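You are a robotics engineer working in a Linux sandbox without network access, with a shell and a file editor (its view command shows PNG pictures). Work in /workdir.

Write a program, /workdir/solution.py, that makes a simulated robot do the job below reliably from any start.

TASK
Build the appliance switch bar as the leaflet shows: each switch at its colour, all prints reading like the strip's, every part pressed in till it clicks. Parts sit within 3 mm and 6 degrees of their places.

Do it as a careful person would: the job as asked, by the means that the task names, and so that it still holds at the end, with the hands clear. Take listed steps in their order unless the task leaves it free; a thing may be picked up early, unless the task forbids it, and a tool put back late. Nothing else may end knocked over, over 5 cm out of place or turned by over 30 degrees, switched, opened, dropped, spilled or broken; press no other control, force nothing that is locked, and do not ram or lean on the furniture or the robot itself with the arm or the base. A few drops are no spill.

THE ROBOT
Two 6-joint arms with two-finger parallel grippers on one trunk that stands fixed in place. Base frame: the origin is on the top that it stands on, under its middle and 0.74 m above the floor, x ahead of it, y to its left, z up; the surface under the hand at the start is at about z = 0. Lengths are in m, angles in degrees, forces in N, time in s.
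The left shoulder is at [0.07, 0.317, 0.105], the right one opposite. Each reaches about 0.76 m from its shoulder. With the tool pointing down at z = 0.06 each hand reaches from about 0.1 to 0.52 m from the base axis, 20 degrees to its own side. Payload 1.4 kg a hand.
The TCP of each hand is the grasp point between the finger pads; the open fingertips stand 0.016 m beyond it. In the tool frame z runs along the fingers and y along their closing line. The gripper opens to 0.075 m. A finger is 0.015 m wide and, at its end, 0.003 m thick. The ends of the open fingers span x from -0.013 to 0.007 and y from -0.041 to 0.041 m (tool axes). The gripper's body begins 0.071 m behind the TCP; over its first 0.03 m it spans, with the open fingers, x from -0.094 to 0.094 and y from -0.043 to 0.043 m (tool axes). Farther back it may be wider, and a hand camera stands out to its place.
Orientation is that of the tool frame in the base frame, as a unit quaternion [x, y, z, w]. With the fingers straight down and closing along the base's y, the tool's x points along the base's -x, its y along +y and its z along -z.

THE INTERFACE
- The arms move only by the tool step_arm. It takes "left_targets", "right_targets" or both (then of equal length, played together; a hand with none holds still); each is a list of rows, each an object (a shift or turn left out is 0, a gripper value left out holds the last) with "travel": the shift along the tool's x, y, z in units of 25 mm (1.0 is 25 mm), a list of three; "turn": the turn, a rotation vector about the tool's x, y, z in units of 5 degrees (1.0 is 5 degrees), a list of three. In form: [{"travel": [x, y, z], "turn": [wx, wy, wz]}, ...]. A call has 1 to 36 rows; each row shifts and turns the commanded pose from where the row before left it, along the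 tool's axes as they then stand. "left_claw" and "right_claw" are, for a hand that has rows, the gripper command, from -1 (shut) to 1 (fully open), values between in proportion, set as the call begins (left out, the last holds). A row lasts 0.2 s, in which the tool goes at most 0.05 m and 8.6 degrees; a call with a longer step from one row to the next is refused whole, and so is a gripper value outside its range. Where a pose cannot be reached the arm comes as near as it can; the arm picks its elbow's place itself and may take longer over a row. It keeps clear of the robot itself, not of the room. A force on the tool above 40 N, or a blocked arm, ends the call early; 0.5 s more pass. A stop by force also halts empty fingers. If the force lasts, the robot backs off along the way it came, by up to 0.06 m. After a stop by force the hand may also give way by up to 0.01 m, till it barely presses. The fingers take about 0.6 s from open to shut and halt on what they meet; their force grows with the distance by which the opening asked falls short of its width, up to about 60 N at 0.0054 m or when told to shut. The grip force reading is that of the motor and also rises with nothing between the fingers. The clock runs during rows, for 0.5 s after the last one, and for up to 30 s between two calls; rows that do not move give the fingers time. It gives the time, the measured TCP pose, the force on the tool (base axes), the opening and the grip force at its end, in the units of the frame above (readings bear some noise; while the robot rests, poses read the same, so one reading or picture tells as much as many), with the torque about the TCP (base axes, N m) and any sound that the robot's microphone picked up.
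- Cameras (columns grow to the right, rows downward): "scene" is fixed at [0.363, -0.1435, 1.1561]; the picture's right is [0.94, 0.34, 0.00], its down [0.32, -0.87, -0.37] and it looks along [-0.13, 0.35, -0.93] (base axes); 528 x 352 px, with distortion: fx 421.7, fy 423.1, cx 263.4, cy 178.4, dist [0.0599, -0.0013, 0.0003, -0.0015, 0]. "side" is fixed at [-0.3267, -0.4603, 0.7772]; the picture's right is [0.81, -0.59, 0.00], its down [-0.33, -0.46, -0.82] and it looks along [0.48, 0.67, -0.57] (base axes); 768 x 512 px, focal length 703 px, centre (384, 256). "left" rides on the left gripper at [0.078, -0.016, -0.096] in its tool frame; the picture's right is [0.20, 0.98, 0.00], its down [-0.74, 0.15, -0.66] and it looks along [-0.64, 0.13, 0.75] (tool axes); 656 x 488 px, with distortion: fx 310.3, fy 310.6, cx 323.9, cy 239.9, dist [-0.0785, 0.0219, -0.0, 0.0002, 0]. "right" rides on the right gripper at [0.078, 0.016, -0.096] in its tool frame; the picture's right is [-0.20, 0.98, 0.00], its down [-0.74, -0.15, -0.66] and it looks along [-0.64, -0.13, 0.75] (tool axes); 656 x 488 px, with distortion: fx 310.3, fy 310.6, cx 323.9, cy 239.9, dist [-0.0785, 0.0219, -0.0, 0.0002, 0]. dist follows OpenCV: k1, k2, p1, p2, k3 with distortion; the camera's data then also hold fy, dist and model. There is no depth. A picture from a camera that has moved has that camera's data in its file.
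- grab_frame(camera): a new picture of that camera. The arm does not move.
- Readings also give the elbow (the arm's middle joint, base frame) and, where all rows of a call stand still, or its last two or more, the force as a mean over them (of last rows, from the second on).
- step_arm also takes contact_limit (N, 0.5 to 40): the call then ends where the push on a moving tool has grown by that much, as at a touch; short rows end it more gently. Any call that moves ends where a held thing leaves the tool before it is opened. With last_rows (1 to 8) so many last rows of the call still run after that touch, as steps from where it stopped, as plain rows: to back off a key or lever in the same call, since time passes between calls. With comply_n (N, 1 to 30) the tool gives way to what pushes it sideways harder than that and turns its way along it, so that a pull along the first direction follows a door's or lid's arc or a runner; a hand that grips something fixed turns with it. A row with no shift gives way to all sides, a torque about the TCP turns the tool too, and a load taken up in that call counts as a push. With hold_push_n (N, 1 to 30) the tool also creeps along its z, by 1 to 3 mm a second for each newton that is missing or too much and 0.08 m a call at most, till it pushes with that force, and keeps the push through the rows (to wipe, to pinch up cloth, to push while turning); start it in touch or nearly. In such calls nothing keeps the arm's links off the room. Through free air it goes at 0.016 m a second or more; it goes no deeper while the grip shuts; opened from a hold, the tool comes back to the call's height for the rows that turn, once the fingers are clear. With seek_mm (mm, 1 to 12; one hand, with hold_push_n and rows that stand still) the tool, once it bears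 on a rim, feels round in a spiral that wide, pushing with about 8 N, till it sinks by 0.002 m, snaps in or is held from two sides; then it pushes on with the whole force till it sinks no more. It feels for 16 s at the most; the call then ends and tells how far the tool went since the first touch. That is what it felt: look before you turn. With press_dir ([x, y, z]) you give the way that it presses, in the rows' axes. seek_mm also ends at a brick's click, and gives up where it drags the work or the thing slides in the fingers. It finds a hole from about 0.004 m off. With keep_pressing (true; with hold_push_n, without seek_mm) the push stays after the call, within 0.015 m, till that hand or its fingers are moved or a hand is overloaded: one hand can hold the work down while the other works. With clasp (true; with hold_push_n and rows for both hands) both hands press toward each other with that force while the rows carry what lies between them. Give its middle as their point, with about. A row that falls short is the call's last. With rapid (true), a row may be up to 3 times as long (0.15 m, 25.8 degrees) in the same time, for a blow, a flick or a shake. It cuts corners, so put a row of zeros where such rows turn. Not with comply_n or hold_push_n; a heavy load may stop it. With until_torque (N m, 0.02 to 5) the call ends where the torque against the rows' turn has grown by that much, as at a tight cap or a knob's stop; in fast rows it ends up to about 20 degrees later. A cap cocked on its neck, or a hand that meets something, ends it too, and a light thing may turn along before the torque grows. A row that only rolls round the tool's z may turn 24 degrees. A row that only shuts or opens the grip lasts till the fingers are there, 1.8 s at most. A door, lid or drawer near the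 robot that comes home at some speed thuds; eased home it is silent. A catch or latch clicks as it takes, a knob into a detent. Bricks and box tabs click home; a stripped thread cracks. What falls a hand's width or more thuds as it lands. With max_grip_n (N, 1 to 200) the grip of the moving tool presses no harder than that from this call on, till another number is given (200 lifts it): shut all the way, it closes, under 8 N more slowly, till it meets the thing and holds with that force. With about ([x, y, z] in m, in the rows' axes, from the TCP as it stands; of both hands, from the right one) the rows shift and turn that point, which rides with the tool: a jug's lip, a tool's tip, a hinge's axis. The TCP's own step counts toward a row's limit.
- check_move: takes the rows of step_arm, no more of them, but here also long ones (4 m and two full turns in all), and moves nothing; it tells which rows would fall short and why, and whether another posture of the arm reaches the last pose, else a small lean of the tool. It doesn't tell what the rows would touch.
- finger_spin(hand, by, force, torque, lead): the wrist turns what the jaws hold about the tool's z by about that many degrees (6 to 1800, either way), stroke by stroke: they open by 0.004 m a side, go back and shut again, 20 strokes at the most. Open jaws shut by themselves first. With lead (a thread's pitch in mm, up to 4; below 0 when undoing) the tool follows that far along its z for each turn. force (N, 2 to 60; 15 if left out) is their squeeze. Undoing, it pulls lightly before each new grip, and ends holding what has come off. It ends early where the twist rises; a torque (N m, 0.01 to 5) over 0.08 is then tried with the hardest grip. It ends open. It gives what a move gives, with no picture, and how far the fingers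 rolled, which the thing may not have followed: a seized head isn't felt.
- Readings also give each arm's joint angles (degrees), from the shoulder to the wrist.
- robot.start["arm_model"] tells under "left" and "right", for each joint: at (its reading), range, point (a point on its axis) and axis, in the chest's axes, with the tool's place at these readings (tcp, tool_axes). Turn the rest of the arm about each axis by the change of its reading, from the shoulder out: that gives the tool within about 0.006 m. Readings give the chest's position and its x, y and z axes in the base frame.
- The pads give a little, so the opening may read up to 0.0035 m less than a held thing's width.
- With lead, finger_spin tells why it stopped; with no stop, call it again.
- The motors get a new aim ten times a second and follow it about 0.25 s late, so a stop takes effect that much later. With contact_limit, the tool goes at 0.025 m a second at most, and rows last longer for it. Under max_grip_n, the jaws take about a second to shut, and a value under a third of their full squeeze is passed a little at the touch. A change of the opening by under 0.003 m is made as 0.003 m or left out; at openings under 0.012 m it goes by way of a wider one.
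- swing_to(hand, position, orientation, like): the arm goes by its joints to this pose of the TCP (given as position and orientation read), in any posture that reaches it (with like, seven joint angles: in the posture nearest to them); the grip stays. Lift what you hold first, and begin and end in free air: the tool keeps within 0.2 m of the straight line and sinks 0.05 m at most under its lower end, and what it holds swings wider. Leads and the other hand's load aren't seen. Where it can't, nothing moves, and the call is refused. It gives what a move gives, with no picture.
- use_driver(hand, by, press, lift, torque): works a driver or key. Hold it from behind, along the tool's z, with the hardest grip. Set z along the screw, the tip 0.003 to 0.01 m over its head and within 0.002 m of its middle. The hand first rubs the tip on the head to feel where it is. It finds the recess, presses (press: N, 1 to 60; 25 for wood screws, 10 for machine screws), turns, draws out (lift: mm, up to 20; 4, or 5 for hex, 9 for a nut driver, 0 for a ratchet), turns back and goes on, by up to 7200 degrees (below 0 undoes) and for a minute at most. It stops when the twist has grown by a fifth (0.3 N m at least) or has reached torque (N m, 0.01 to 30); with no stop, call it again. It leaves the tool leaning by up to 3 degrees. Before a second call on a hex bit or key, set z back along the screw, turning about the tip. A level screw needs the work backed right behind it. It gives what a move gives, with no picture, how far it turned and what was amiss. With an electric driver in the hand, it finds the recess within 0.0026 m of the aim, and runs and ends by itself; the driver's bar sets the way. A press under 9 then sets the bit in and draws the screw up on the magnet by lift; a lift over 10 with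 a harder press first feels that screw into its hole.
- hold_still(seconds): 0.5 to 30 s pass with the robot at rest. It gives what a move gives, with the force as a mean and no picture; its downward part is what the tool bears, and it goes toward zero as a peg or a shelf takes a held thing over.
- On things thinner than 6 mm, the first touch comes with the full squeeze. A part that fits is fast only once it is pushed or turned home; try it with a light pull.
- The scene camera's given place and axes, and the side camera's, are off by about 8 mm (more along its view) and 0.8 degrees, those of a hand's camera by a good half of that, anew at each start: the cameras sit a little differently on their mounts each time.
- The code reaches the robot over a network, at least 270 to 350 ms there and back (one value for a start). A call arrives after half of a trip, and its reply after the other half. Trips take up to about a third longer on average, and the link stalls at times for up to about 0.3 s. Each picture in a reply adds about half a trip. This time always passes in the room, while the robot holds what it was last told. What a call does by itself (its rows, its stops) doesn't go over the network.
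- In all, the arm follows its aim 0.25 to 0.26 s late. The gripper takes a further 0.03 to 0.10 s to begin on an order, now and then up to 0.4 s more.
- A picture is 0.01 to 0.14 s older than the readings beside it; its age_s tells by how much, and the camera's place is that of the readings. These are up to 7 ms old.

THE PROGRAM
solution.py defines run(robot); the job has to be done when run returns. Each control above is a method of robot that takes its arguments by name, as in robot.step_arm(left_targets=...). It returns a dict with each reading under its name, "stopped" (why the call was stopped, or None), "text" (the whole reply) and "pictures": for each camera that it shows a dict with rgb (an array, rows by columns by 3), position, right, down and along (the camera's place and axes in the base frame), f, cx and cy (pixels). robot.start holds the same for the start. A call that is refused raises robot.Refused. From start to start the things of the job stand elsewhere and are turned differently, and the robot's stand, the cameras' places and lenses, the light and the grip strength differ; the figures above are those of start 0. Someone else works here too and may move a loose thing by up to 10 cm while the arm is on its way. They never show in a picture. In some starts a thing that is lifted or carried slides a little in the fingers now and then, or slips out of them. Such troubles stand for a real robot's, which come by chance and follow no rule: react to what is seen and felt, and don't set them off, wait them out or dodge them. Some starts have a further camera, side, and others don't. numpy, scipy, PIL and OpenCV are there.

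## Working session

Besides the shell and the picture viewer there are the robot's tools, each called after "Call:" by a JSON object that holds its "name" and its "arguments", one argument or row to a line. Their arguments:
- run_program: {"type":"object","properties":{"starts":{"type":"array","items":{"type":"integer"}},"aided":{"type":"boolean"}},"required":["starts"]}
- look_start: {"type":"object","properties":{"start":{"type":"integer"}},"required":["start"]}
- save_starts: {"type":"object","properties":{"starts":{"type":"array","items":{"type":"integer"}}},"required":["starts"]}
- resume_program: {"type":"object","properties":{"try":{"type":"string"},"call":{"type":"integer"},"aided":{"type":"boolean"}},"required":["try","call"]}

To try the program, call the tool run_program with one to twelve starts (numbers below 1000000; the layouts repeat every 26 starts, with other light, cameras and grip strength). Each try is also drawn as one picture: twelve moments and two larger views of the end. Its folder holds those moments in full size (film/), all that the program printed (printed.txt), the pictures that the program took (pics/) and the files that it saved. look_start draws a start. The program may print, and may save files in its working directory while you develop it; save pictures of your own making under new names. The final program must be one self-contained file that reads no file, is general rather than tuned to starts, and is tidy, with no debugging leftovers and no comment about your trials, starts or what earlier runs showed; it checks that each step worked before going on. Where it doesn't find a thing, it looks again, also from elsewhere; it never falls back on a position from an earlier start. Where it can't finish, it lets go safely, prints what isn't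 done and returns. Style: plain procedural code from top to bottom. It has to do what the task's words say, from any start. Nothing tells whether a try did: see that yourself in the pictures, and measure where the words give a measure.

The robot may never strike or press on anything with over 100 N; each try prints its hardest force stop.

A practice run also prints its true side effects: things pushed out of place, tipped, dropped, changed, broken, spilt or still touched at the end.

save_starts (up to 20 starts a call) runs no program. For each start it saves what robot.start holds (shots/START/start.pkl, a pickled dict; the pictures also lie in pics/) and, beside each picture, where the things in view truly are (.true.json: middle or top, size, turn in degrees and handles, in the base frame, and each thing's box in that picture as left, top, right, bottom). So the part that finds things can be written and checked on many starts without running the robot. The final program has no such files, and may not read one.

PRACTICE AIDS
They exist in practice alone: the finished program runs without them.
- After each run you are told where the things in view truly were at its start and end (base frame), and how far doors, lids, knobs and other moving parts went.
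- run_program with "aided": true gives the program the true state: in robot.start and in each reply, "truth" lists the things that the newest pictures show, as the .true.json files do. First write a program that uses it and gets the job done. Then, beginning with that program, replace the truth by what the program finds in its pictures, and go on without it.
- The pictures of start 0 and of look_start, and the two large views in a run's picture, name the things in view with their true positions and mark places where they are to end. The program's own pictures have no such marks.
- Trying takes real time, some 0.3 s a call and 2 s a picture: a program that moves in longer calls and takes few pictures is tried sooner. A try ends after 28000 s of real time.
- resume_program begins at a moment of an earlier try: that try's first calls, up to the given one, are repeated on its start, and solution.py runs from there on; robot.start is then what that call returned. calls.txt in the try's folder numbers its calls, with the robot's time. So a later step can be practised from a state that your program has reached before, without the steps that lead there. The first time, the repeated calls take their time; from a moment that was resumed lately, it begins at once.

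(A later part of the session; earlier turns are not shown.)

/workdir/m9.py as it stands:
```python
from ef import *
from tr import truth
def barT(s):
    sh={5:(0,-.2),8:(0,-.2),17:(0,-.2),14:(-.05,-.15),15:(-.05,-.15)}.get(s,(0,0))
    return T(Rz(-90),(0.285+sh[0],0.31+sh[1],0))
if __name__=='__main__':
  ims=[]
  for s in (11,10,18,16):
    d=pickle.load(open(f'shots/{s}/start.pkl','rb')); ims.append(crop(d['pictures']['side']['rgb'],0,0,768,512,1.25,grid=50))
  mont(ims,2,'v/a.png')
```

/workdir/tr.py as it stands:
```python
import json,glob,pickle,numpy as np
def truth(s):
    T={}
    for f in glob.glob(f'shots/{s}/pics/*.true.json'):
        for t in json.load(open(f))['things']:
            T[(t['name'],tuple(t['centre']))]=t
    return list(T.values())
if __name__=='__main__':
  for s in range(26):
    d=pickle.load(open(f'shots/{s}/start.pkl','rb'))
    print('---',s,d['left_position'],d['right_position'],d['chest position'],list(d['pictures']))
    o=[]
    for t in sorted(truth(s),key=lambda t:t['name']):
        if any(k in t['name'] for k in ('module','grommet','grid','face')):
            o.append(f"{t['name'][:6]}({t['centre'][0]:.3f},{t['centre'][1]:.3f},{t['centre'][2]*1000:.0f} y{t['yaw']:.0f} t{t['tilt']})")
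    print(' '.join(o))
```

```bash
cd /workdir; cat src/4_search.py src/5_planning.py
```

```text
# ---------------------------------------------------------------- looking round

def park(hand):
    """Folds the arm where it is, then swings it aside."""
    anchor(hand)
    follow(hand, [np.r_[hand.aim[0], FOLDED[1:5], hand.aim[5]], hand.aside])


def make_room_for(hand):
    other = job.hands["right" if hand.name == "left" else "left"]
    if np.abs(other.q - other.aside).max() > 5:
        travel(other, other.aside)


def reach_any(hand, postures):
    """Goes to the first of some postures that there is a clear way to."""
    for q in postures[:4]:
        try:
            travel(hand, q, 75)
            return True
        except Trouble:
            continue
    return False


def viewpoints(hand, target, ranges, margin=20):
    """Clear postures from which the hand's camera sees a point, the nearest first."""
    angle, tilt, reach = lattice(np.arange(0, 360, 15), (-25, -12, 0, 12, 25), ranges).T
    sight = np.outer(reach, (-0.33, 0.05 * hand.side, 0.94)) + hand.mount[:3, 3]
    q = joints_for(hand, shift(*target) @ turn("z", angle) @ turn("y", tilt) @ DOWN @ shift(*-sight.T))
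    q = q[slack(q) > 1]
    if len(q):
        planes = faces(surroundings(hand))
        q = q[clearance(hand, q, planes, 75, load_points(hand)) > margin]
        eyes = (tool_at(hand, q) @ hand.mount)[:, :3, 3]
        q = q[[not hidden(planes, [np.add(target, (0, 0, 20))], eye)[0] for eye in eyes]]
    return q[np.argsort(norm((q - hand.q) * EFFORT, axis=1))]


def find_bar():
    """Finds the bar roughly, and with that where the arms stand in its frame."""
    hand = job.hands["left"]
    for swing in (None, -10, -45, 25):
        if swing is None:
            view = make_view(job.robot.grab_frame(camera="scene")["pictures"]["scene"])
        else:
            follow(hand, [np.array([swing, -25, 115, 85, 0, 0.0])])
            view = make_view(job.robot.grab_frame(camera="left")["pictures"]["left"], hand.read @ hand.mount)
        result = search_bar(view)
        if result.score > 0.4:
            level = shift(*result.pose[:2, 3], 0) @ turn("z", np.degrees(np.arctan2(result.pose[1, 0], result.pose[0, 0])))
            for each in job.hands.values():
                each.stand, each.errors, each.doubt = inv(level) @ each.foot, 0 * ERROR_SIZES, np.diag(ERROR_SIZES ** 2)
                # The tool itself is nearly where it is read, whatever the joints' offsets.
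                q = np.array([0, 15, 100, 65, 0, 0.0])
                learn(each, q, tool_at(each, q), np.diag(np.square([14, 14, 5, 30, 30, 30])))
            if calibrate_arm(hand):
                return
    raise Trouble("the bar was not found")


def calibrate_arm(hand):
    """Looks at the bar from unlike postures."""
    make_room_for(hand)
    nearest = np.clip(hand.stand[0, 3], -70, 100)
    tried, sights = [], 0
    for _ in range(8):
        q = viewpoints(hand, (nearest + (job.random.uniform(-50, 50) if sights else 0), 0, 40), (190, 230), 25 if sights else 45)
        if len(q):
            novelty = np.min([norm(q - old, axis=1) for old in tried], 0) if tried else -norm(q[:, 4:], axis=1)
            reach_any(hand, q[np.argsort(0.2 * norm(q - hand.q, axis=1) - np.minimum(novelty, 70))])
            tried.append(hand.q)
            sights += look(hand).placed
            hand.calibrated = sights >= 2
        if sights == 4:
            break
    return hand.calibrated


def explore(found, around=None):
    """Looks over the bench, or the part of it round a place, till found() holds."""
    cells = lattice(np.arange(BENCH[0] + 20, BENCH[1] - 40, 30), np.arange(BENCH[2] + 50, BENCH[3] - 20, 30), [20])
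    if around is not None:
        cells = cells[norm(cells[:, :2] - around[:2], axis=1) < 130]
    for hand in job.hands.values():
        cells = cells[distance(faces([*BAR.solids, *arm_solids(hand, hand.q)[:5]]), cells) > 8]
    for hand, reach in zip(job.hands.values(), (570, 520)):
        for _ in range(20):
            mine = norm(cells[:, :2] - hand.stand[:2, 3], axis=1) < reach
            if found() or not mine.any():
                break
            if not hand.calibrated and not calibrate_arm(hand):
                break
            make_room_for(hand)
            first = np.argmin(np.where(mine, norm(cells - tool_at(hand, hand.q)[:3, 3], axis=1), np.inf))
            target = cells[mine & (norm(cells - cells[first], axis=1) < 150)].mean(0)
            choices = viewpoints(hand, target, (240, 280))[:60]
            if not len(choices):
                choices = viewpoints(hand, cells[first], (180, 240, 300))[:60]
            gripper = gripper_solids(75)
            gains = [in_plain_sight(Record(camera=tool @ hand.mount, lens=hand.lens, size=hand.size, screens=carry(tool, gripper)), cells).sum()
                     for tool in tool_at(hand, choices)] if len(choices) else []
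            if reach_any(hand, choices[np.argsort(-np.divide(gains, 150 + norm((choices - hand.q) * EFFORT, axis=1)))]):
                view = look(hand)
                notice(view)
                seen = in_plain_sight(view, cells) & ~hidden(faces([*BAR.solids, *FURNITURE]), cells, view.camera[:3, 3])
            else:
                seen = np.zeros(len(cells), bool)
            cells = cells[~seen & ((np.arange(len(cells)) != first) | (seen.sum() > 3))]
    return found()


def get_ready(robot):
    job.robot, job.reading = robot, robot.start
    for name in ("left", "right"):
        set_up_hand(name)
    take_reading(robot.start)
    for hand in job.hands.values():
        view = make_view(robot.start["pictures"][hand.name])
        hand.lens, hand.size = view.lens, view.size
        known = calibrate_mount(hand, view)
        park(hand)
        if not known:
            calibrate_mount(hand, make_view(robot.grab_frame(camera=hand.name)["pictures"][hand.name]))
    find_bar()
    job.parts += [new_part(kind, pose, 0) for kind, pose in RACK_PLACES.items()]


# ---------------------------------------------------------------- planning a part's way to its seat

def grasp_pair(place, tilt, width, cost, pad=(1, 0, 13), play=8):
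    """The two grasps that close along the place's y, tilted about it, with the place at this point of the pads."""
    return [Record(tool=place @ turn("y", tilt) @ DOWN @ turn("z", flip) @ inv(shift(*pad)),
                   width=width, opening=min(75, width + 2 * play), cost=cost) for flip in (0, 180)]


def grasps_for(kind):
    """Grasps as poses of the tool in the part's frame; the usual ones cost nothing."""
    grasps = []
    if kind == "grommet":
        for tilt, play in lattice((-16, -8, 0, -25, 12, -35, 24, 35), (7, 4)):
            place, pad = shift(0, 0, 1.3 + 4.5 * abs(np.sin(np.radians(tilt)))), (1.3 - np.clip(tilt / 8, -2, 2), 0, 16)
            grasps += grasp_pair(place, tilt, 25.5, abs(tilt + 12) // 10 + 7 - play, pad, play)[:1]
    elif kind in FRAMES:
        for x, tilt, depth in lattice((0, -30, 30, -60, 60), (0, -12, 12, -24, 24), (9, 14)):
            cost = (x / 15) ** 2 + abs(tilt) // 13 * 2 + depth - 9
            grasps += grasp_pair(shift(x, 0, 4.5), tilt, np.ptp(SHAPES[kind].skin[:, 1]), cost, (0, 0, depth))
    else:
        flange, across, deep = shift(0, 0, FLANGE / 2), turn("z", 90), shift(0, 0, -4.8) @ turn("x", 90)
        grasps += grasp_pair(flange, 0, 38, 0, (-1, 0, 13)) + grasp_pair(flange @ across, 0, 24.8, 12, (-1, 0, 13))
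        grasps += grasp_pair(shift(0, 0, -10), 180, 32.9, 3)
        for side in (-1, 1):
            grasps += grasp_pair(flange, 20 * side, 38, 6, (-1, 0, 13))
            for tilt in (126, 135, 144):
                grasps += grasp_pair(shift(2 * side, 0, -13), tilt * side, 32.9, 3)
            for tilt in (36, 42, 48, 57, 66, 75, 84.4, 94, 103, 112, 122, 132):
                grasps += grasp_pair(flange @ shift(3.5 * side, 0, 0), tilt * side, 38, 0 if tilt in (42, 84.4) else 1)
                grasps += grasp_pair(flange @ shift(6 * side, 0, 0), tilt * side, 38, 8, play=4)
            for tilt in (42, 54, 66, 78, 90, 102, 114, 126, 138):
                grasps += grasp_pair(deep @ shift(3 * side, 0, 0), tilt * side, 34.8, 12, play=5)
                grasps += grasp_pair(flange @ across @ shift(10 * side, 0, 0), tilt * side, 24.8, 3)
            grasps += grasp_pair(flange @ shift(10.5 * side, 0, 0), 84.4 * side, 38, 9, play=5)
    return grasps


def hold_costs(hand, tools, opening, planes, lean, least=1):
    """How awkward it is to take or let go of a part with the tool at these poses; endless where it can't be done."""
    costs = np.full(len(tools), np.inf)
    left = np.flatnonzero((np.abs(tools[:, 2, 1]) < 0.2) & (tools[:, 2, 2] < -np.cos(np.radians(lean))))
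    if len(left):
        q, above = joints_for(hand, np.array([tools[left], hover_over(tools[left])]))
        spare = np.minimum(slack(q), slack(above) + 1)
        left, q, above, spare = (values[spare > 1.5] for values in (left, q, above, spare))
    if len(left):
        gap = np.minimum(clearance(hand, q, planes, opening), clearance(hand, above, planes, opening) - 2)
        strain = np.abs(q[:, 4]) / 60 + np.maximum(q[:, 2] - 128, 0) / 4
        costs[left] = np.where(gap > least, 14 / np.maximum(gap, 1) + 8 / spare + strain, np.inf)
    return costs + 3 * (hand.name == "right")


def placing_costs(hand, plan, grasp, planes, least=1):
    tools = plan.poses @ grasp.tool
    return np.r_[hold_costs(hand, tools[plan.is_seat], grasp.width + 5, planes, plan.lean, least),
                 hold_costs(hand, tools[~plan.is_seat], grasp.opening, planes, 56, least)]


def resting_places(part, seat):
    """Poses on free bench, near the part and its seat, in which it can be set down for a new grasp."""
    if part.kind in FRAMES:
        places = shift((-155, 0, 155), 135, 12)
        others = [other.pose[:3, 3] for other in job.parts if other.kind in FRAMES and not other.fitted and other is not part]
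        return places[[all(norm(place[:3, 3] - other) > 280 for other in others) for place in places]]
    spots = lattice(np.arange(BENCH[0] + 70, BENCH[1] - 60, 20), np.arange(BENCH[2] + 70, BENCH[3] - 10, 20), [10])
    hand = job.hands["left"]
    room = distance(faces([*surroundings(hand, part), *arm_solids(hand, hand.q)[:5]]), spots)
    merit = 2.5 * np.minimum(room, 90) - 0.6 * norm(spots - seat[:3, 3], axis=1) - 0.4 * norm(spots - part.pose[:3, 3], axis=1)
    chosen = []
    for spot in spots[room > 45][np.argsort(-merit[room > 45])]:
        if len(chosen) < 9 + 3 * min(part.failures, 4) and all(norm(spot - other) > 65 for other in chosen):
            chosen.append(spot)
    rests = GROMMET_RESTS[:1]
    if part.kind in MODULES:
        now = max((rest @ turn("z", k) for rest in MODULE_RESTS for k in (0, 180)), key=lambda rest: rest[2, :3] @ part.pose[2, :3])
        rests = [UPRIGHT] if now[2, 2] > 0.9 else [UPRIGHT, now] if now[2, 2] > -0.9 else [UPRIGHT, now, ON_SIDE]
    turned = np.concatenate([turn("z", np.arange(0, 360, 20)) @ rest for rest in rests])
    return np.concatenate([shift(x, y, 0) @ turned for x, y, _ in chosen])


def make_plan(part, seat):
    """The poses that the part can be brought to, with the cost of getting from each to the seat."""
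    seats = seat @ turn("z", np.arange(0, 360, 90 if part.kind == "grommet" else 360))
    poses = np.r_[seats, resting_places(part, seat)]
    plan = Record(poses=poses, is_seat=np.arange(len(poses)) < len(seats), lean=12 if part.kind in MODULES else 28,
                  planes={name: faces(surroundings(hand, part)) for name, hand in job.hands.items()})
    costs = np.array([placing_costs(hand, plan, grasp, plan.planes[hand.name]) + grasp.cost / 2 for hand in job.hands.values()
                      for grasp in grasps_for(part.kind) if grasp.cost <= 4 * part.failures])
    detour = (norm(poses[:, :3, 3] - seat[:3, 3], axis=1) + norm(poses[:, :3, 3] - part.pose[:3, 3], axis=1)) / 150
    plan.to_go = np.where(plan.is_seat, 0, np.inf)
    for _ in range(4):
        onward = (costs + plan.to_go).min(1, keepdims=True)
        plan.to_go = np.where(plan.is_seat, 0, (costs + onward).min(0) + detour + 12)
    return plan


def choose_grasp(part, plan):
    """The best hand and grasp for the part as it lies, if there is one. After failures, chance has a say."""
    poses = part.pose @ turn("z", np.arange(0, 360, 15 if part.kind == "grommet" else 360))
    options = []
    for hand in job.hands.values():
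        for grasp in grasps_for(part.kind):
            costs = hold_costs(hand, poses @ grasp.tool, grasp.opening, plan.planes[hand.name], 56)
            costs += grasp.cost + part.failures * job.random.uniform(0, 4, len(poses))
            options.append((costs.min(), hand, grasp, poses[costs.argmin()]))
    least, best = np.inf, (None, None)
    for cost, hand, grasp, pose in sorted(options, key=lambda option: option[0]):
        if cost + (0 if abs(grasp.tool[2, 2]) > 0.85 else plan.to_go[~plan.is_seat].min()) < least:
            cost += (placing_costs(hand, plan, grasp, plan.planes[hand.name]) + plan.to_go).min()
            if cost < least:
                least, best, part.pose = cost, (hand, grasp), pose
    return best


def choose_place(hand, plan, may_fit):
    """The index of the best of the plan's poses for the part as it is held, if it can be brought to any."""
    as_held = Record(tool=inv(hand.grip), width=hand.grasp.width, opening=hand.grasp.opening)
    costs = placing_costs(hand, plan, as_held, faces(surroundings(hand)), -0.7) + np.minimum(plan.to_go, 500)
    costs += norm(joints_for(hand, plan.poses @ as_held.tool) - hand.q, axis=1) / 100
    costs[plan.is_seat] += 0 if may_fit else np.inf
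    return costs.argmin() if np.isfinite(costs.min()) else None


def touches(spot, width, planes):
    """Ways to set the fingertips on a spot, as (cost, hand, pose of the tool), the best first."""
    angle, tilt = lattice(np.arange(0, 360, 180 if width else 15), (0, -10, 10, -20, 20)).T
    tools = spot @ turn("z", angle) @ turn("y", tilt) @ DOWN @ shift(-1.3, 0, -16)
    ways = [(cost, hand, tool) for hand in job.hands.values()
            for cost, tool in zip(hold_costs(hand, tools, width, planes[hand.name], 25) + np.abs(tilt) / 5, tools)]
    return sorted((way for way in ways if np.isfinite(way[0])), key=lambda way: way[0])
```

```bash
cd /workdir; cat src/6_handling.py src/7_job.py
```

```text
# ---------------------------------------------------------------- picking up and setting down

def set_fingers(hand, width, **options):
    step(hand, [np.eye(4), np.eye(4)], claw_for(width), **options)


def check_hold(hand, leeway=(0.4, 0.3, 0.4, 0.4, 0.5, 0.4)):
    """Looks how the part sits in the fingers, where it may have slid."""
    part, view = hand.held, look(hand)
    if hand.width < hand.grasp.width - 9:
        raise Trouble("the part has left the fingers")
    shape, screens, pads = SHAPES[part.kind], screens_for(view, part), view.tool @ shift(0, 0, 10)
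    steady = align(view, shape, part.pose, pads, leeway, screens)
    slid = fit(view, shape, part.pose, pads, (3, 0.8, 3, 1.5, 6, 1.5), screens, 0.72)
    result = slid if slid.score > steady.score + 0.1 else steady
    dbg('  hold %.2f %.2f' % (steady.score, slid.score), 'n', result.count, 'w %.1f' % hand.width, untwist(inv(part.pose) @ result.pose))
    if result.score < (0.2 if part.kind == "grommet" else 0.45):
        raise Trouble("the part is not seen in the fingers")
    part.pose = result.pose
    if part.kind in MODULES:
        read_module(view, part, screens)
    hand.grip = inv(view.tool) @ part.pose
    return view


def look_again(hand, part):
    """A close look before touching a part. Gives the view, or None if what it shows calls for a new plan."""
    before, kind, view = part.pose, part.kind, look(hand)
    there = refit(view, part, 0.35)
    dbg('  refit', there, '%.2f' % part.score, part.kind, untwist(inv(before) @ part.pose))
    if there is False:
        forget(part)
    notice(view, part)
    if there is None:
        raise Trouble("the part is out of sight")
    change = untwist(inv(before) @ part.pose)
    return view if there and part.kind == kind and norm(change[:3]) < 7 and norm(change[3:]) < 12 else None


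def pick_up(hand, part, grasp):
    make_room_for(hand)
    approach(hand, part.pose @ grasp.tool, grasp.opening)
    view = look_again(hand, part)
    if view is None:
        return
    tool = part.pose @ grasp.tool @ view.bias
    glide(hand, tool)
    dbg('  arrive', tool_at(hand, hand.q)[:3, 3] - tool[:3, 3], 'dq', hand.q - hand.aim, 'q', hand.q.round(), 'gap', clearance(hand, hand.q[None], faces(surroundings(hand, part)), hand.width), job.reading[hand.name + '_contact_force'])
    if settle(hand, tool, 1.2) > 3:
        raise Trouble("the fingers did not get round the part")
    set_fingers(hand, 0, max_grip_n=40 if part.kind == "grommet" else 55)
    dbg('  grip', tool_at(hand, hand.q)[:3, 3] - tool[:3, 3], 'w %.1f' % hand.width, 'of', grasp.width, job.reading[hand.name + '_grasp_force'])
    hand.held, hand.grasp, hand.source, hand.misfits = part, grasp, tool @ inv(view.bias), 0
    hand.grip = inv(tool_at(hand, hand.q) @ inv(view.bias)) @ part.pose
    hand.grip = shift(0, -(hand.grip @ grasp.tool)[1, 3], 0) @ hand.grip
    glide(hand, raised(tool, 18))
    check_hold(hand, (1.2, 0.7, 1.2, 1, 1, 1))


def let_go(hand, width):
    """Opens the fingers and backs off."""
    hand.held.pose = tool_at(hand, hand.q) @ hand.grip
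    hand.held = None
    set_fingers(hand, width)
    glide(hand, hover_over(tool_at(hand, hand.q)))


def set_down(hand, pose):
    part = hand.held
    approach(hand, pose @ inv(hand.grip))
    view = check_hold(hand)
    notice(view)
    if distance(faces(surroundings(hand)), carry(pose, SHAPES[part.kind].skin)).min() < -3:
        raise Trouble("the place is taken")
    pose = min((pose, pose @ turn("z", 180)), key=lambda each: norm(each - part.pose))
    tool = pose @ inv(hand.grip) @ view.bias
    glide(hand, tool)
    dbg('  down', tool_at(hand, hand.q)[:3, 3] - tool[:3, 3], job.reading[hand.name + '_contact_force'])
    if settle(hand, tool, 3) > 7:
        raise Trouble("the part did not get to its place")
    let_go(hand, hand.grasp.opening)


def put_back(hand):
    lowest = carry(hand.source, load_points(hand))[:, 2].min()
    set_down(hand, raised(hand.source @ hand.grip, max(0, -lowest)))


def drag(part):
    """Slides a part that the fingers can't get round to where it has more room, with their tips on its top."""
    skin = carry(part.pose, SHAPES[part.kind].skin)
    spot = shift(*skin.mean(0)[:2], skin[:, 2].max() - 1.5)
    planes = {name: faces(surroundings(hand, part)) for name, hand in job.hands.items()}
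    left = job.hands["left"]
    near = faces([*surroundings(left, part), *arm_solids(left, left.q)[:5]])
    moves = turn("z", np.arange(0, 360, 20) + job.random.uniform(0, 20))[:, :3, 0] * 45
    room = np.array([[distance(near, skin + move * share).min() for share in (0, 0.2, 0.5, 1)] for move in moves])
    free = (room.min(1) > room[:, 0] - 1) & is_over_bench(spot[:3, 3] + moves, 55)
    for move in moves[free][np.argsort(-room[free, -1])]:
        for _, hand, tool in touches(spot, 0, planes)[:12]:
            if np.isfinite(hold_costs(hand, shift(*move)[None] @ tool, 0, planes[hand.name], 25)[0]):
                make_room_for(hand)
                approach(hand, tool, 0)
                before, view = part.pose, look_again(hand, part)
                if view is not None:
                    tool = shift(*(part.pose - before)[:3, 3]) @ tool @ view.bias
                    for offset in ((0, 0, 0), (0, 0, -7), move + (0, 0, -7), move + (0, 0, 45)):
                        glide(hand, shift(*offset) @ tool, 0.3)
                        dbg('   drag', tool_at(hand, hand.q)[:3, 3] - tool[:3, 3], job.reading[hand.name + '_contact_force'])
                    part.pose = shift(*move) @ part.pose
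                    set_fingers(hand, 75)
                    notice(look(hand))
                return
    raise Trouble("the part can't be got at")


# ---------------------------------------------------------------- fitting

def line_up(hand, pose, tip):
    """Brings the held part to a pose, by pictures that show both it and the bar."""
    reach = 120 if hand.held.kind in FRAMES else 0 if hand.held.kind == "grommet" else 19
    for attempt in range(5):
        view = check_hold(hand)
        tool = pose @ inv(hand.grip) @ view.bias
        error = untwist(inv(pose @ shift(*tip)) @ hand.held.pose @ shift(*tip))
        dbg('  line', np.round(error, 1).tolist(), view.placed)
        if abs(error[5]) > 90 and reach:
            raise Trouble("the print runs the other way")
        if attempt == 4 or view.placed and max(norm(error[:2]), abs(error[2]) / 3, abs(np.radians(error[5])) * reach) < 0.7:
            return view
        if norm(error[:3]) > 3 or norm(error[3:5]) > 2:
            glide(hand, tool)
            settle(hand, tool, 0.7)
        else:
            nudge(hand, carry(hand.grip, tip), -pose[:3, :3] @ error[:3] * (1, 1, 0.5), error[5] * (reach > 0))


def push_till_click(hand, clicks, most):
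    """Pushes down on what the hand touches, harder and harder till so many clicks are counted, and eases off."""
    start = tool_at(hand, hand.q)
    for depth in range(6, 55, 5):
        force = job.reading[hand.name + "_contact_force"][2]
        if job.clicks >= clicks or force > most:
            break
        glide(hand, raised(start, -depth))
        dbg('   push', depth, 'f %.1f' % job.reading[hand.name + "_contact_force"][2], 'moved', tool_at(hand, hand.q)[:3, 3] - start[:3, 3])
    glide(hand, raised(tool_at(hand, hand.q), -3))


def feel_for_opening(hand):
    down = -tool_at(hand, hand.q)[2, :3]
    step(hand, [np.eye(4)] * 3, hold_push_n=6, seek_mm=4, press_dir=down.tolist())
    hand.anchored = False


def insert(hand, seat, clicks):
    """Puts the held part into its seat, pushes it home and lets go. It is not forced where it stands on a rim."""
    part = hand.held
    depth = {"grommet": STEM + 2, "grid": 7, "plate": 13}.get(part.kind, BODY)
    approach(hand, seat @ inv(hand.grip))
    hand.misfits += 1
    line_up(hand, raised(seat, depth + 3), (0, 0, -depth * (part.kind not in FRAMES)))
    start, read = tool_at(hand, hand.aim), tool_at(hand, hand.q)
    level = read[2, 3] - (part.pose[2, 3] - seat[2, 3])
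    for height in (depth - 10, -1) if depth > 15 else (-1,):
        glide(hand, raised(start, level + height - read[2, 3]), 0.25)
        reached = tool_at(hand, hand.q)[2, 3] - level
        dbg('   enter', height, 'reached %.1f' % reached, (tool_at(hand, hand.q) - read)[:2, 3], job.reading[hand.name + '_contact_force'])
        if reached > height + 3.8:
            feel_for_opening(hand)
            reached = tool_at(hand, hand.q)[2, 3] - level
            dbg('   SEEK reached %.1f' % reached, (tool_at(hand, hand.q) - read)[:2, 3], job.reading[hand.name + '_contact_force'])
            start = raised(tool_at(hand, hand.q), start[2, 3] - tool_at(hand, hand.q)[2, 3])
            if reached > height + 3.8:
                glide(hand, raised(start, 5))
                raise Trouble("the part did not go in")
    push_till_click(hand, clicks, 30)
    if job.clicks < clicks and part.failures < 4:
        glide(hand, raised(start, 5))
        raise Trouble("the part did not click")
    dbg('  FITTED', part.kind, job.clicks, 'of', clicks)
    let_go(hand, hand.grasp.width + 5)


def is_in_seat(hand, part, seat):
    view = look(hand)
    result = fit(view, SHAPES[part.kind], seat, seat, (2, 2, 4, 3, 3, 3), screens_for(view, part))
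    error = untwist(inv(seat) @ result.pose)
    dbg('  SEATED', part.kind, job.clicks, '%.2f' % result.score, error)
    return result.score > 0.5 and norm(error[:2]) < 3 and error[2] < 5 and norm(error[3:5]) < 10


def press(part, along):
    """Presses a part that is in its seat with the fingertips, on either side of any opening or rocker."""
    top, width = {"grommet": (CAP, 0), "grid": (GRID_THICK, 41), "plate": (PLATE_THICK, 46)}.get(part.kind, (FLANGE, 30.5))
    planes = {name: faces(surroundings(hand, part)) for name, hand in job.hands.items()}
    ways = touches(part.pose @ shift(along, 0, top + 1.5), width, planes)
    if not ways:
        raise Trouble("the part can't be pressed")
    _, hand, tool = ways[0]
    try:
        make_room_for(hand)
        approach(hand, tool, width)
        tool = tool @ look(hand).bias
        glide(hand, raised(tool, 4))
        settle(hand, raised(tool, 4), 1)
        glide(hand, raised(tool, -1))
        push_till_click(hand, job.clicks + 1, 31)
    finally:
        rise(hand)


def rise(hand):
    """Gets a hand that is near the work clear of it."""
    tool = tool_at(hand, hand.q)
    if tool[2, 3] < 90:
        goals = [goal for goal in (hover_over(tool), raised(tool, 35)) if slack(joints_for(hand, goal)) > -3]
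        if goals:
            glide(hand, goals[0])
        else:
            follow(hand, [hand.q - (0, 7, 0, 0, 0, 0)], 0.5)


# ---------------------------------------------------------------- the job

def next_part(seats):
    """The handiest loose part for one of the open seats, and that seat's index."""
    held = [hand.held for hand in job.hands.values() if hand.held is not None]
    for unread in (False, True):
        pairs = [(norm(part.pose[:3, 3] - seat[:3, 3]) + 200 * part.failures - 500 * (part.pose[2, 2] > 0.9), k, part)
                 for part in held or job.parts if not part.fitted for k, (kind, seat) in enumerate(seats)
                 if part.kind == ("module" if unread and kind in MODULES else kind)]
        if pairs:
            return min(pairs, key=lambda pair: pair[0])[1:]
    return (0, held[0]) if held else None


def find_part(seats):
    """Like next_part, but looks round, and doubts first the unsure colours and then all, till there is one."""
    for doubted in (LEGIBLE - 1, LEGIBLE, 0):
        if explore(lambda: next_part(seats) is not None):
            return next_part(seats)
        for part in job.parts:
            if part.kind in MODULES and not part.fitted and part.evidence <= doubted:
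                part.kind, part.evidence = "module", LEGIBLE - 1
    return None


def recover(hand):
    """After trouble: rises clear and, if the part has left the fingers, looks for it."""
    for _ in range(3):
        try:
            set_fingers(hand, 0 if hand.held else hand.width)
            place = tool_at(hand, hand.q)[:3, 3]
            if hand.held is None or hand.width > hand.grasp.width - 9:
                return rise(hand)
            forget(hand.held)
            hand.held, count = None, len(job.parts)
            rise(hand)
            set_fingers(hand, 75)
            notice(look(hand))
            return explore(lambda: len(job.parts) > count, place)
        except Trouble as trouble:
            dbg('TROUBLE in recovery', trouble)
            continue


def count_fitted():
    return sum(bool(part.fitted) for part in job.parts)


def press_home():
    """Presses the fitted parts, the latest first, till each has been heard to click and none to come loose."""
    fitted = sorted((part for part in job.parts if part.fitted), key=lambda part: -part.fitted)
    for along in (0, 70, -70):
        for part in fitted[:1 + 3 * (along != 0)]:
            if job.clicks < len(fitted):
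                try:
                    dbg('PRESS', part.kind, along)
                    press(part, along * (part.kind in FRAMES))
                except Trouble as trouble:
                    dbg('TROUBLE', trouble)
                    continue
    if job.clicks < len(fitted):
        print("Not done: the %s is in its place, but no click was heard." % fitted[0].kind)
    job.clicks = len(fitted)


def take(part, plan):
    """Picks the part up, or makes that easier if it can't be done as it lies."""
    hand, grasp = choose_grasp(part, plan)
    if hand is not None:
        dbg('PICK', part.kind, 'at', part.pose[:3, 3], hand.name, 'cost', grasp.cost, 'from', -grasp.tool[:3, 2], 'x', grasp.tool[:3, 0])
        return pick_up(hand, part, grasp)
    part.failures += 1
    dbg('NOGRASP', part.kind, part.pose[:3, 3], part.failures)
    if part.failures > 2:
        drag(part)


def bring(hand, plan, kind):
    """Brings the held part to its seat, or else to where it can be taken better."""
    part = hand.held
    place = choose_place(hand, plan, part.kind == kind and (kind not in MODULES or part.evidence == LEGIBLE) and hand.misfits < 2)
    if place is None:
        dbg('PUT BACK')
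        part.failures += 1
        return put_back(hand)
    pose, count = plan.poses[place], count_fitted()
    dbg('PLACE', part.kind, pose[:3, 3], pose[2, :3], plan.is_seat[place], part.evidence)
    if not plan.is_seat[place]:
        return set_down(hand, pose)
    insert(hand, pose, count + 1)
    if job.clicks <= count and not is_in_seat(hand, part, pose):
        raise Trouble("the part is not in its seat")
    part.pose, part.fitted = pose, count + 1
    press_home()


def fill(seats):
    """Fits a part to each of the seats, given as (kind, pose), and takes those off the list."""
    for _ in range(20 * len(seats)):
        part = None
        try:
            found = find_part(seats)
            if found is None:
                break
            index, part = found
            kind, seat = seats[index]
            plan = make_plan(part, seat)
            if all(hand.held is None for hand in job.hands.values()):
                take(part, plan)
            for hand in job.hands.values():
                if hand.held is part:
                    bring(hand, plan, kind)
        except Trouble as trouble:
            dbg('TROUBLE', trouble)
            if part is not None:
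                part.failures += 1
            for hand in job.hands.values():
                if hand.held is not None or np.abs(hand.q - hand.aside).max() > 5:
                    recover(hand)
        if part is not None and part.fitted:
            del seats[index]
        if not seats:
            return
    raise Trouble("no %s could be fitted" % seats[0][0])


def switch_slots():
    """The slot of each colour, as the strip shows."""
    hand = job.hands["left"]
    for x in (-60, 60, 0, -90, 90, None):
        votes = np.array([[seen.count(colour) for seen in job.strip] for colour in COLOURS])
        slots = votes.argmax(1)
        if len(set(slots)) == len(COLOURS) and (votes.max(1) > 2 * (votes.sum(1) - votes.max(1)) + 1).all():
            return slots
        if x is not None and reach_any(hand, job.random.permutation(viewpoints(hand, (x, -42, 18), (170, 210))[:30])):
            look(hand)
    raise Trouble("the strip could not be read")


def leave():
    """Sets down whatever is still held and takes the hands clear."""
    for hand in job.hands.values():
        for _ in range(4):
            try:
                if hand.held is not None:
                    put_back(hand)
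                if np.abs(hand.q - hand.aside).max() > 5:
                    rise(hand)
                    travel(hand, hand.aside, 75)
            except Trouble:
                recover(hand)


def run(robot):
    to_do = ["grommets", "grid frame", "switches", "fuses", "face plate"]
    try:
        get_ready(robot)
        explore(lambda: len(job.parts) >= 12)
        slots, top = switch_slots(), BOX_TOP + 8.8
        dbg(slots, [''.join(v[0] for v in votes) for votes in job.strip]); _parts()
        for seats in ([("grommet", shift(x, 0, FLOOR)) for x in (-60, 60)],
                      [("grid", shift(0, 0, BOX_TOP + 0.6))],
                      [(colour, shift(SLOTS[slot], 0, top)) for colour, slot in zip(COLOURS, slots)],
                      [("fuse", shift(x, 0, top)) for x in np.delete(SLOTS, slots)],
                      [("plate", shift(0, 0, top))]):
            fill(seats)
            del to_do[0]
    except Trouble as trouble:
        print("Not done, as %s: %s." % (trouble, ", ".join(to_do)))
    leave()
```

```bash
cd /workdir; cat dev.py ed.py fn.sh sm.py rs.py; ls
```

```text
# ==== development hooks (not part of the final program)
import pickle as _pk, time as _tm, traceback as _tb, copy as _cp, atexit as _ax
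np.set_printoptions(suppress=True, linewidth=200, precision=1)
_LOG = []; _TXT = open('dev.txt', 'w'); _N = [0]
def dbg(*a):
    print('[%d %.0fs v%d]' % (_N[0], job.reading['time'] if job.reading else 0, len(_LOG) - 1), *a, file=_TXT, flush=True)
class _Spy:
    def __init__(s, r): s._r = r; s.start = r.start; s.Refused = r.Refused
    def __getattr__(s, k):
        def f(**kw):
            _N[0] += 1; r = getattr(s._r, k)(**kw)
            if k == 'grab_frame': s.pic = r['pictures'][kw['camera']]
            elif k == 'check_move': pass
            else:
                known = ('time', 'left_', 'right_', 'chest', 'left joints', 'right joints')
                extra = [l for l in r['text'].split('\n') if l and not l.startswith(known)]
                if extra or r['stopped']: dbg('  REPLY', k, r['stopped'], '|', extra, [x for x in r if not x.startswith(known) and x not in ('text', 'stopped', 'pictures')])
            return r
        return f
_look = look
def look(hand):
    v = _look(hand); p = dict(job.robot.pic); p['rgb'] = cv2.imencode('.png', p['rgb'])[1]
    _LOG.append(dict(pic=p, tool=v.tool, camera=v.camera, placed=v.placed, doubt=v.doubt, screens=v.screens, hand=_cp.copy(hand), hands={k: _cp.copy(h) for k, h in job.hands.items()},
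                     parts=[_cp.copy(x) for x in job.parts], held=[x is hand.held for x in job.parts], call=_N[0], bias=v.bias, clicks=job.clicks, strip=_cp.deepcopy(job.strip)))
    dbg('look', hand.name, 'at', v.tool[:3, 3], 'q', hand.q.round(), 'placed' if v.placed else 'doubt %s' % v.doubt, 'bias', untwist(v.bias))
    return v
def _parts():
    for p in job.parts: dbg('   part', p.kind, p.pose[:3, 3], 'z', p.pose[:3, 2], 'y', p.pose[:3, 1], 'score %.2f' % p.score, 'ev %d' % p.evidence, 'FITTED' if p.fitted else '')
_run = run
def run(robot):
    t = _tm.time()
    try: _run(_Spy(robot))
    except Exception:
        dbg(_tb.format_exc()); print(_tb.format_exc()[-500:])
    finally:
        _parts(); dbg('real time %.0f cpu %.0f' % (_tm.time() - t, _tm.process_time())); _pk.dump(_LOG, open('views.pkl', 'wb'))
def sub(f,a,b,n=1):
    f={'G':'src/1_geometry.py','A':'src/2_arm.py','V':'src/3_vision.py','S':'src/4_search.py','P':'src/5_planning.py','H':'src/6_handling.py','J':'src/7_job.py'}.get(f,f)
    s=open(f).read(); assert s.count(a)>=1,(f,a); open(f,'w').write(s.replace(a,b,n))
def cut(f,a,b,new):
    f={'G':'src/1_geometry.py','A':'src/2_arm.py','V':'src/3_vision.py','S':'src/4_search.py','P':'src/5_planning.py','H':'src/6_handling.py','J':'src/7_job.py'}.get(f,f)
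    s=open(f).read(); i=s.index(a); j=s.index(b,i+1) if b else len(s); open(f,'w').write(s[:i]+new+s[j:])
f () 
{ 
    awk -v a=$2 -v b=$3 '{ if (match($0,/ v[0-9]+\]/)) { v=substr($0,RSTART+2,RLENGTH-3)+0; if (v>=a && v<=b) print } }' runs/$1/dev.txt | grep -vE "${4:-look|   part}" | cut -c1-${5:-120}
}
# sm.py RUN : one line of events a start
import sys,glob,re,collections
for d in sorted(sum((glob.glob(f'runs/{a}*') for a in sys.argv[1:]),[])):
    out=[];last=None;n=0
    for l in open(d+'/dev.txt'):
        m=re.match(r'\[(\d+) (\d+)s v(-?\d+)\] *(.*)',l)
        if not m:
            if 'Error' in l: out.append(l.strip())
            continue
        t=m[4];e=None
        if t.startswith('TROUBLE'): e='!'+('slip' if 'left the tool' in t else t[8:].replace('the part ','').replace('the ','')[:22])
        elif t.startswith('FITTED'): e=t.split()[1][:3].upper()+('' if t.split()[2]==t.split()[4] else '?')
        elif t.startswith('NOGRASP'): e='nograsp'
        elif t.startswith('PUT BACK'): e='putback'
        elif t.startswith('PRESS'): e='press'
        elif t.startswith('SEEK'): e='seek'
        elif t.startswith('refit False'): e='lost'
        elif t.startswith('PICK'): e='.'
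        elif 'pop' in t and 'heard' in t: e='POP'
        elif t.startswith('real'): e=' '+t
        if e=='.': out.append('.'); last=None
        elif e and e==last: n+=1; out[-1]=re.sub(r'(x\d+)?(@\d+ )$',r'x%d\2'%n,out[-1])
        elif e: out.append(e+('@'+m[3] if e[0] in '!nlpP' and e!='PLA' else '')+' '); last=e; n=1
    s=''.join(out); print(d[5:],s if len(s)<900 else s[:600]+' ... '+s[-250:])
# rs.py RUN view extra.py : solution.py that takes up the state stored with that view
import sys,pickle,glob,base64,zlib,subprocess
run,k,extra=sys.argv[1],int(sys.argv[2]),sys.argv[3]
e=pickle.load(open(glob.glob(f'runs/{run}/views.pkl')[0],'rb'))[k]
blob=base64.b64encode(zlib.compress(pickle.dumps({x:e.get(x) for x in ('hands','parts','held','clicks','strip')}|{'name':e['hand'].name}))).decode()
open('_rs.py','w').write(f'''
def take_up(robot):
    import base64, zlib
    e = _pk.loads(zlib.decompress(base64.b64decode("{blob}")))
    job.robot, job.hands, job.parts = robot, e['hands'], e['parts']
    job.clicks = e['clicks'] if e['clicks'] is not None else sum(bool(p.fitted) for p in job.parts)
    job.strip = e['strip'] or job.strip
    for x in job.parts:
        if not hasattr(x,'evidence'): x.evidence=1000 if x.print_seen else 0
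    for p, h in zip(job.parts, e['held']):
        if h: job.hands[e['name']].held = p
    for h in job.hands.values():
        h.anchored = False
        if not hasattr(h,'aside'): h.aside = np.r_[75*(h.side>0),FOLDED[1:]]
    take_reading(robot.hold_still(seconds=0.5))
    return job.hands[e['name']]
'''+open(extra).read())
subprocess.run(['./mk.sh','_rs.py']); print('resume at call',e['call'])
__pycache__
_rs.py
a1.py
a2.py
a3.py
a4.py
a5.py
cal.pkl
chk.py
dev.py
dv.py
e1.py
e2.py
e3.py
e4.py
e5.py
e6.py
ed.py
ef.py
en.py
faces.pkl
fing.pkl
fn.sh
k1.py
kin0.py
lg.sh
m1.py
m10.py
m11.py
m2.py
m3.py
m4.py
m4.txt
m5.py
m6.py
m7.py
m8.py
m9.py
mk.sh
modfit.pkl
mont.py
mp.py
pg.py
pics
pv.py
pz.py
rs.py
runs
scan2.pkl
seed.py
selfb.pkl
shots
sm.py
solution.py
src
start0
t1.py
t10.py
t11.py
t12.py
t13.py
t14.py
t15.py
t16.py
t17.py
t18.py
t19.py
t2.py
t20.py
t21.py
t22.py
t23.py
t24.py
t25.py
t26.py
t27.py
t28.py
t29.py
t3.py
t30.py
t31.py
t32.py
t33.py
t34.py
t35.py
t36.py
t37.py
t4.py
t5.py
t6.py
t7.py
t8.py
t9.py
tr.py
v
why.py
x1.py
x2.py
x3.py
x4.py
x5.py
x6.py
x7.py
x8.py
x9.py
```

```bash
cd /workdir; python sm.py 020; cat en.py; cat t6.py; ls runs/020_start0/ ; head -30 runs/020_start0/calls.txt | cut -c1-200
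```

```text
020_start0 .seek GRO .GRO .GRI .!no clear way for arm@31 .!fingers did not get ro@32 .!fingers did not get ro@33 .!no clear way for arm@33 .!fingers did not get ro@34 ..!fingers did not get ro@38 ..YEL? press@46 ...GRE ..!slip@62 ...seek BLU .!fingers did not get ro@74 .....seek !did not go in@86 seek !did not click@91 .seek RED ..FUS ...seek FUS ..FUS ....seek FUS .PLA  real time 950 cpu 118 
020_start14 .GRO .lost@25 .seek GRO .GRI nograsp@40 ..BLU nograsp@49 ..YEL nograsp@56 !can't be got at@56 nograsp@56 !no clear way for arm@56 nograsp@56 !arm fell short@57 nograsp@57 !can't be got at@57 nograsp@57 !can't be got at@57 nograsp@57 !can't be got at@57 nograsp@57 !can't be got at@57 nograsp@57 !can't be got at@57 nograsp@57 !can't be got at@57 nograsp@57 !can't be got at@57 nograsp@57 !can't be got at@57 nograsp@57 !can't be got at@57 nograsp@57 !can't be got at@57 nograsp@57 !can't be got at@57 nograsp@57 !can't be got at@57 nograsp@57 !can't be got at@57 nograsp@57 !can't be got at@57 nogras ... ot at@57 nograsp@57 !can't be got at@57 nograsp@57 !can't be got at@57 nograsp@57 !can't be got at@57 nograsp@57 !can't be got at@57 nograsp@57 !can't be got at@57 nograsp@57 !can't be got at@57 nograsp@57 !can't be got at@57  real time 1783 cpu 624 
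020_start18 .GRO .seek !did not go in@19 seek !did not click@21 .seek !did not clickx2@27 .seek GRO .GRI ..YEL ..!slip@52 ..lost@56 ..lost@58 ..lost@60 ..lost@62 ..lost@64 ..lost@66 ..lost@68 ..lost@70 ..lost@72 ..lost@74 ..lost@76 ..lost@78 ..lost@80 ..lost@82 ..lost@84 ..lost@86 ..lost@88 ..lost@90 ..lost@92 ..lost@94 ..lost@96 ..lost@98 ..lost@100 ..lost@102 ..lost@104 ..lost@106 ..lost@108 ..lost@110 ..lost@112 ..lost@114 ..lost@116 ..lost@118 ..lost@120 ..lost@122 ..lost@124 ..lost@126 ..lost@128 ..lost@130  real time 1078 cpu 154 
020_start19 .!no clear way for arm@14 .GRO .seek !did not go in@24 GRO .GRI ..YEL nograspx2@42 ........RED nograspx2@62 .!no clear way for arm@65 .!no clear way for arm@65 .!no clear way for arm@65 .!no clear way for arm@65 .!no clear way for arm@65 .!no clear way for arm@65 .!no clear way for arm@65 ...!fingers did not get ro@70 ..BLU ......lost@105  real time 1002 cpu 159 
020_start2 .GRO .POP@24 !did not click@24 seek !did not go in@29 .!did not click@37 seek !did not click@40 .seek GRO? pressx5@49 .GRI ..BLU ...seek !did not go in@82 YEL ....seek GRE ....!no clear way for arm@105 ...RED ...FUS ..FUS ...FUS .!no clear way for arm@149 ..!arm fell short@151 .!arm fell short@152 .!fingers did not get ro@153 .!no clear way for arm@153 .!no clear way for arm@153 .!no clear way for arm@153 ...FUS .seek PLA  real time 1252 cpu 172 
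020_start20 .!no clear way for arm@12 .seek !did not go in@16 GRO nograspx2@18 .lost@21 .lost@23 .lost@25 .lost@27 .!did not click@32 seek !did not go in@35 ..!did not click@42 seek !did not click@47 .GRO .seek GRI ..YEL ..GRE ....RED ..!fingers did not get ro@89 ....BLU ...FUS ..FUS ..seek !did not click@129 FUS nograsp@134 .!fingers did not get ro@135 nograsp@135 ..!fingers did not get ro@137 .!fingers did not get ro@138 .!fingers did not get ro@139 ..FUS .PLA  real time 1057 cpu 134 
020_start22 .seek !did not go in@20 GRO .GRO .GRI ..seek RED nograsp@48 ....seek !did not go in@61 .seek GRE ...BLU nograsp@76 .......YEL ..FUS ..!did not click@115 seek !did not click@120 .FUS ....FUS nograsp@139 .!no clear way for arm@141 .!no clear way for arm@141 ..!fingers did not get ro@143 ..FUS .!is not seen in fingers@157 seek !did not go in@160 .seek PLA  real time 1098 cpu 131 
020_start23 .GRO .seek GRO .GRI .!no clear way for arm@25 .!fingers did not get ro@26 .!fingers did not get ro@27 .!fingers did not get ro@28 .!fingers did not get ro@29 .!fingers did not get ro@30 .!fingers did not get ro@31 .!fingers did not get ro@32 .!fingers did not get ro@33 .!fingers did not get ro@34 .!fingers did not get ro@35 .!fingers did not get ro@36 .!fingers did not get ro@37 .!fingers did not get ro@38 .!fingers did not get ro@39 .!fingers did not get ro@40 .!fingers did not get ro@41 .!fingers did not get ro@42 .!fingers did not get ro@43 .!fingers did not get ro@44 .!fingers did not get  ... ingers did not get ro@97 .!fingers did not get ro@98 .!fingers did not get ro@99 .!fingers did not get ro@100 .!fingers did not get ro@101 .!fingers did not get ro@102 .!fingers did not get ro@103 .!fingers did not get ro@104  real time 1849 cpu 595 
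020_start24 .seek !did not go in@22 GRO .GRO .GRI ...seek !did not go in@45 GRE ..RED nograsp@57 ....YEL .nograsp@74 .nograsp@75 !can't be got at@75 nograsp@75 !can't be got at@75 nograsp@75 !can't be got at@75 nograsp@75 !can't be got at@75 nograsp@75 !can't be got at@75 nograsp@75 !can't be got at@75 nograsp@75 !can't be got at@75 nograsp@75 !can't be got at@75 nograsp@75 !can't be got at@75 nograsp@75 !can't be got at@75 nograsp@75 !can't be got at@75 nograsp@75 !can't be got at@75 nograsp@75 !can't be got at@75 nograsp@75 !can't be got at@75 nograsp@75 !can't be got at@75 nograsp@75 !can't be got at@7 ... ot at@75 nograsp@75 !can't be got at@75 nograsp@75 !can't be got at@75 nograsp@75 !can't be got at@75 nograsp@75 !can't be got at@75 nograsp@75 !can't be got at@75 nograsp@75 !can't be got at@75 nograsp@75 !can't be got at@75  real time 1774 cpu 568 
020_start5 .GRO .!did not click@27 .seek !did not go in@32 seek !did not go in@34 .seek !did not go in@39 GRO .seek GRI ..GRE ..seek RED ...YEL .....!is out of sight@88 .!is out of sight@89 .!is out of sight@90 .!is out of sight@91 .!is out of sight@92 .!is out of sight@93 ...!no clear way for arm@111 ..!no clear way for arm@114 ........................................lost@368 ................lost@479 .. real time 2636 cpu 618 
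020_start7 .GRO .POP@29 !did not click@29 seek !did not go in@33 .seek !did not go in@38 GRO .GRI ..seek RED ........GRE ..!fingers did not get ro@80 ...YEL ...............lost@175 ..................nograsp@297 .lost@298 ......................lost@433 ........ real time 1958 cpu 305 
020_start9 .!did not click@18 seek !did not click@20 .seek !did not click@26 POP@28 !did not click@28 .GRO .GRO .GRI ..seek BLU ..GRE ......seek !did not go in@80 RED ....seek YEL .!did not clickx2@104 .!did not clickx2@112 ...FUS ...FUS ..FUS nograsp@146 .FUS? press@153 .PLA  real time 1002 cpu 90 
import sys,glob,re
for d in sorted(sum((glob.glob(f'runs/{a}*') for a in sys.argv[1:]),[])):
    kind=None;out={}
    for l in open(d+'/dev.txt'):
        m=re.search(r'PLACE (\w+)',l)
        if m: kind=m[1] if m[1] in('grommet','grid','plate') else 'mod'; cur=[]; n=0; f=None
        m=re.search(r'  line \[(.*)\]',l)
        if m: last=[float(x) for x in m[1].split(',')]; n+=1
        m=re.search(r'reached ([-\d.]+)',l)
        if m: cur.append(m[1])
        if 'SEEK' in l: cur.append('s')
        m=re.search(r'push \d+ f ([-\d.]+)',l)
        if m: f=m[1]
        if 'FITTED' in l and ' of ' in l or 'not go in' in l or 'not click' in l: out.setdefault(kind,[]).append('%d(%.1f,%.1f)%s%s'%(n,last[0],last[1],'>'.join(cur),' FAIL' if 'not go' in l else ' NOCLICK' if 'not click' in l else ' f%s'%f))
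    for k,v in out.items(): print(d[5:],k,' | '.join(v))
exec(open("pv.py").read().split("if __name__")[0])
import time
from tr import truth
from m9 import barT
def setup(s):
    d=pickle.load(open(f'shots/{s}/start.pkl','rb')); job.reading=d
    for n in ('left','right'): set_up_hand(n)
    take_reading(d); B=barT(s); B[:3,3]*=1000
    for h in job.hands.values(): h.stand=inv(B)@h.foot; h.q=h.aim=h.aside; h.errors=0*ERROR_SIZES; h.errors[3]=2
    job.parts=[new_part(k,p,0) for k,p in RACK_PLACES.items()]
    for t in truth(s):
        c=carry(inv(B),np.array(t['centre'])*1000)
        if 'module' in t['name']: job.parts.append(new_part(t['name'].split()[0],shift(c[0],c[1],0)@turn('z',t['yaw']-90)@shift(4.5,0,0)@ON_SIDE,0))
        if 'grommet' in t['name']: job.parts.append(new_part('grommet',shift(c[0],c[1],STEM),0))
def seat_for(p):
    return {'grommet':shift(60*np.sign(p.pose[0,3]),0,FLOOR),'grid':shift(0,0,BOX_TOP),'plate':shift(0,0,BOX_TOP+GRID_THICK)}.get(p.kind,shift(SLOTS[{'red':0,'blue':2,'green':4,'yellow':6,'fuse':7}.get(p.kind,0)],0,BOX_TOP+GRID_THICK))
if __name__=='__main__':
  for s in range(int(sys.argv[1]),int(sys.argv[2])):
    setup(s); out=[]
    for p in job.parts:
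        old=p.pose; o=''
        for k in range(7):
            plan=make_plan(p,seat_for(p))
            h,g=choose_grasp(p,plan)
            if h is None:
                if p.failures<2: p.failures+=1; o+='?'; continue
                o+='!!%s r%.0f'%(p.pose[:2,3].round(),norm(p.pose[:2,3]-job.hands['left'].stand[:2,3])); break
            q0=joints_for(h,p.pose@g.tool); c0=clearance(h,q0[None],faces(surroundings(h,p)),g.opening)[0]
            h.grip=inv(g.tool); h.grasp=g; h.held=p; sv=h.q; h.q=q0
            i=choose_place(h,plan,True); p.pose=plan.poses[i]; h.held=None; h.q=sv
            o+=h.name[0].upper() if g.cost>=6 else h.name[0]
            if c0<2.5: o+='(%.1f)'%c0
            if plan.is_seat[i]: break
        p.pose=old; p.failures=0; out.append(p.kind[:3]+':'+o)
    print(s,' '.join(out),flush=True)
calls.txt
dev.txt
film
film.png
pics
printed.txt
solution.py
views.pkl
1 1.2 s swing_to
2 5.3 s step_arm
3 6.5 s swing_to
4 8.7 s step_arm
5 9.0 s grab_frame
6 10.5 s check_move
7 13.8 s step_arm
8 14.1 s grab_frame
9 14.9 s check_move
10 17.7 s step_arm
11 18.0 s grab_frame
12 18.6 s check_move
13 22.0 s step_arm
14 22.3 s grab_frame
15 22.9 s check_move
16 25.8 s step_arm
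17 26.1 s grab_frame
18 26.9 s check_move
19 30.7 s step_arm
20 31.1 s grab_frame
21 31.8 s check_move
22 33.9 s step_arm
23 34.2 s grab_frame
24 35.6 s check_move
25 37.7 s step_arm
26 38.0 s grab_frame
27 38.7 s check_move
28 41.2 s step_arm
29 41.5 s grab_frame
30 42.8 s check_move
```

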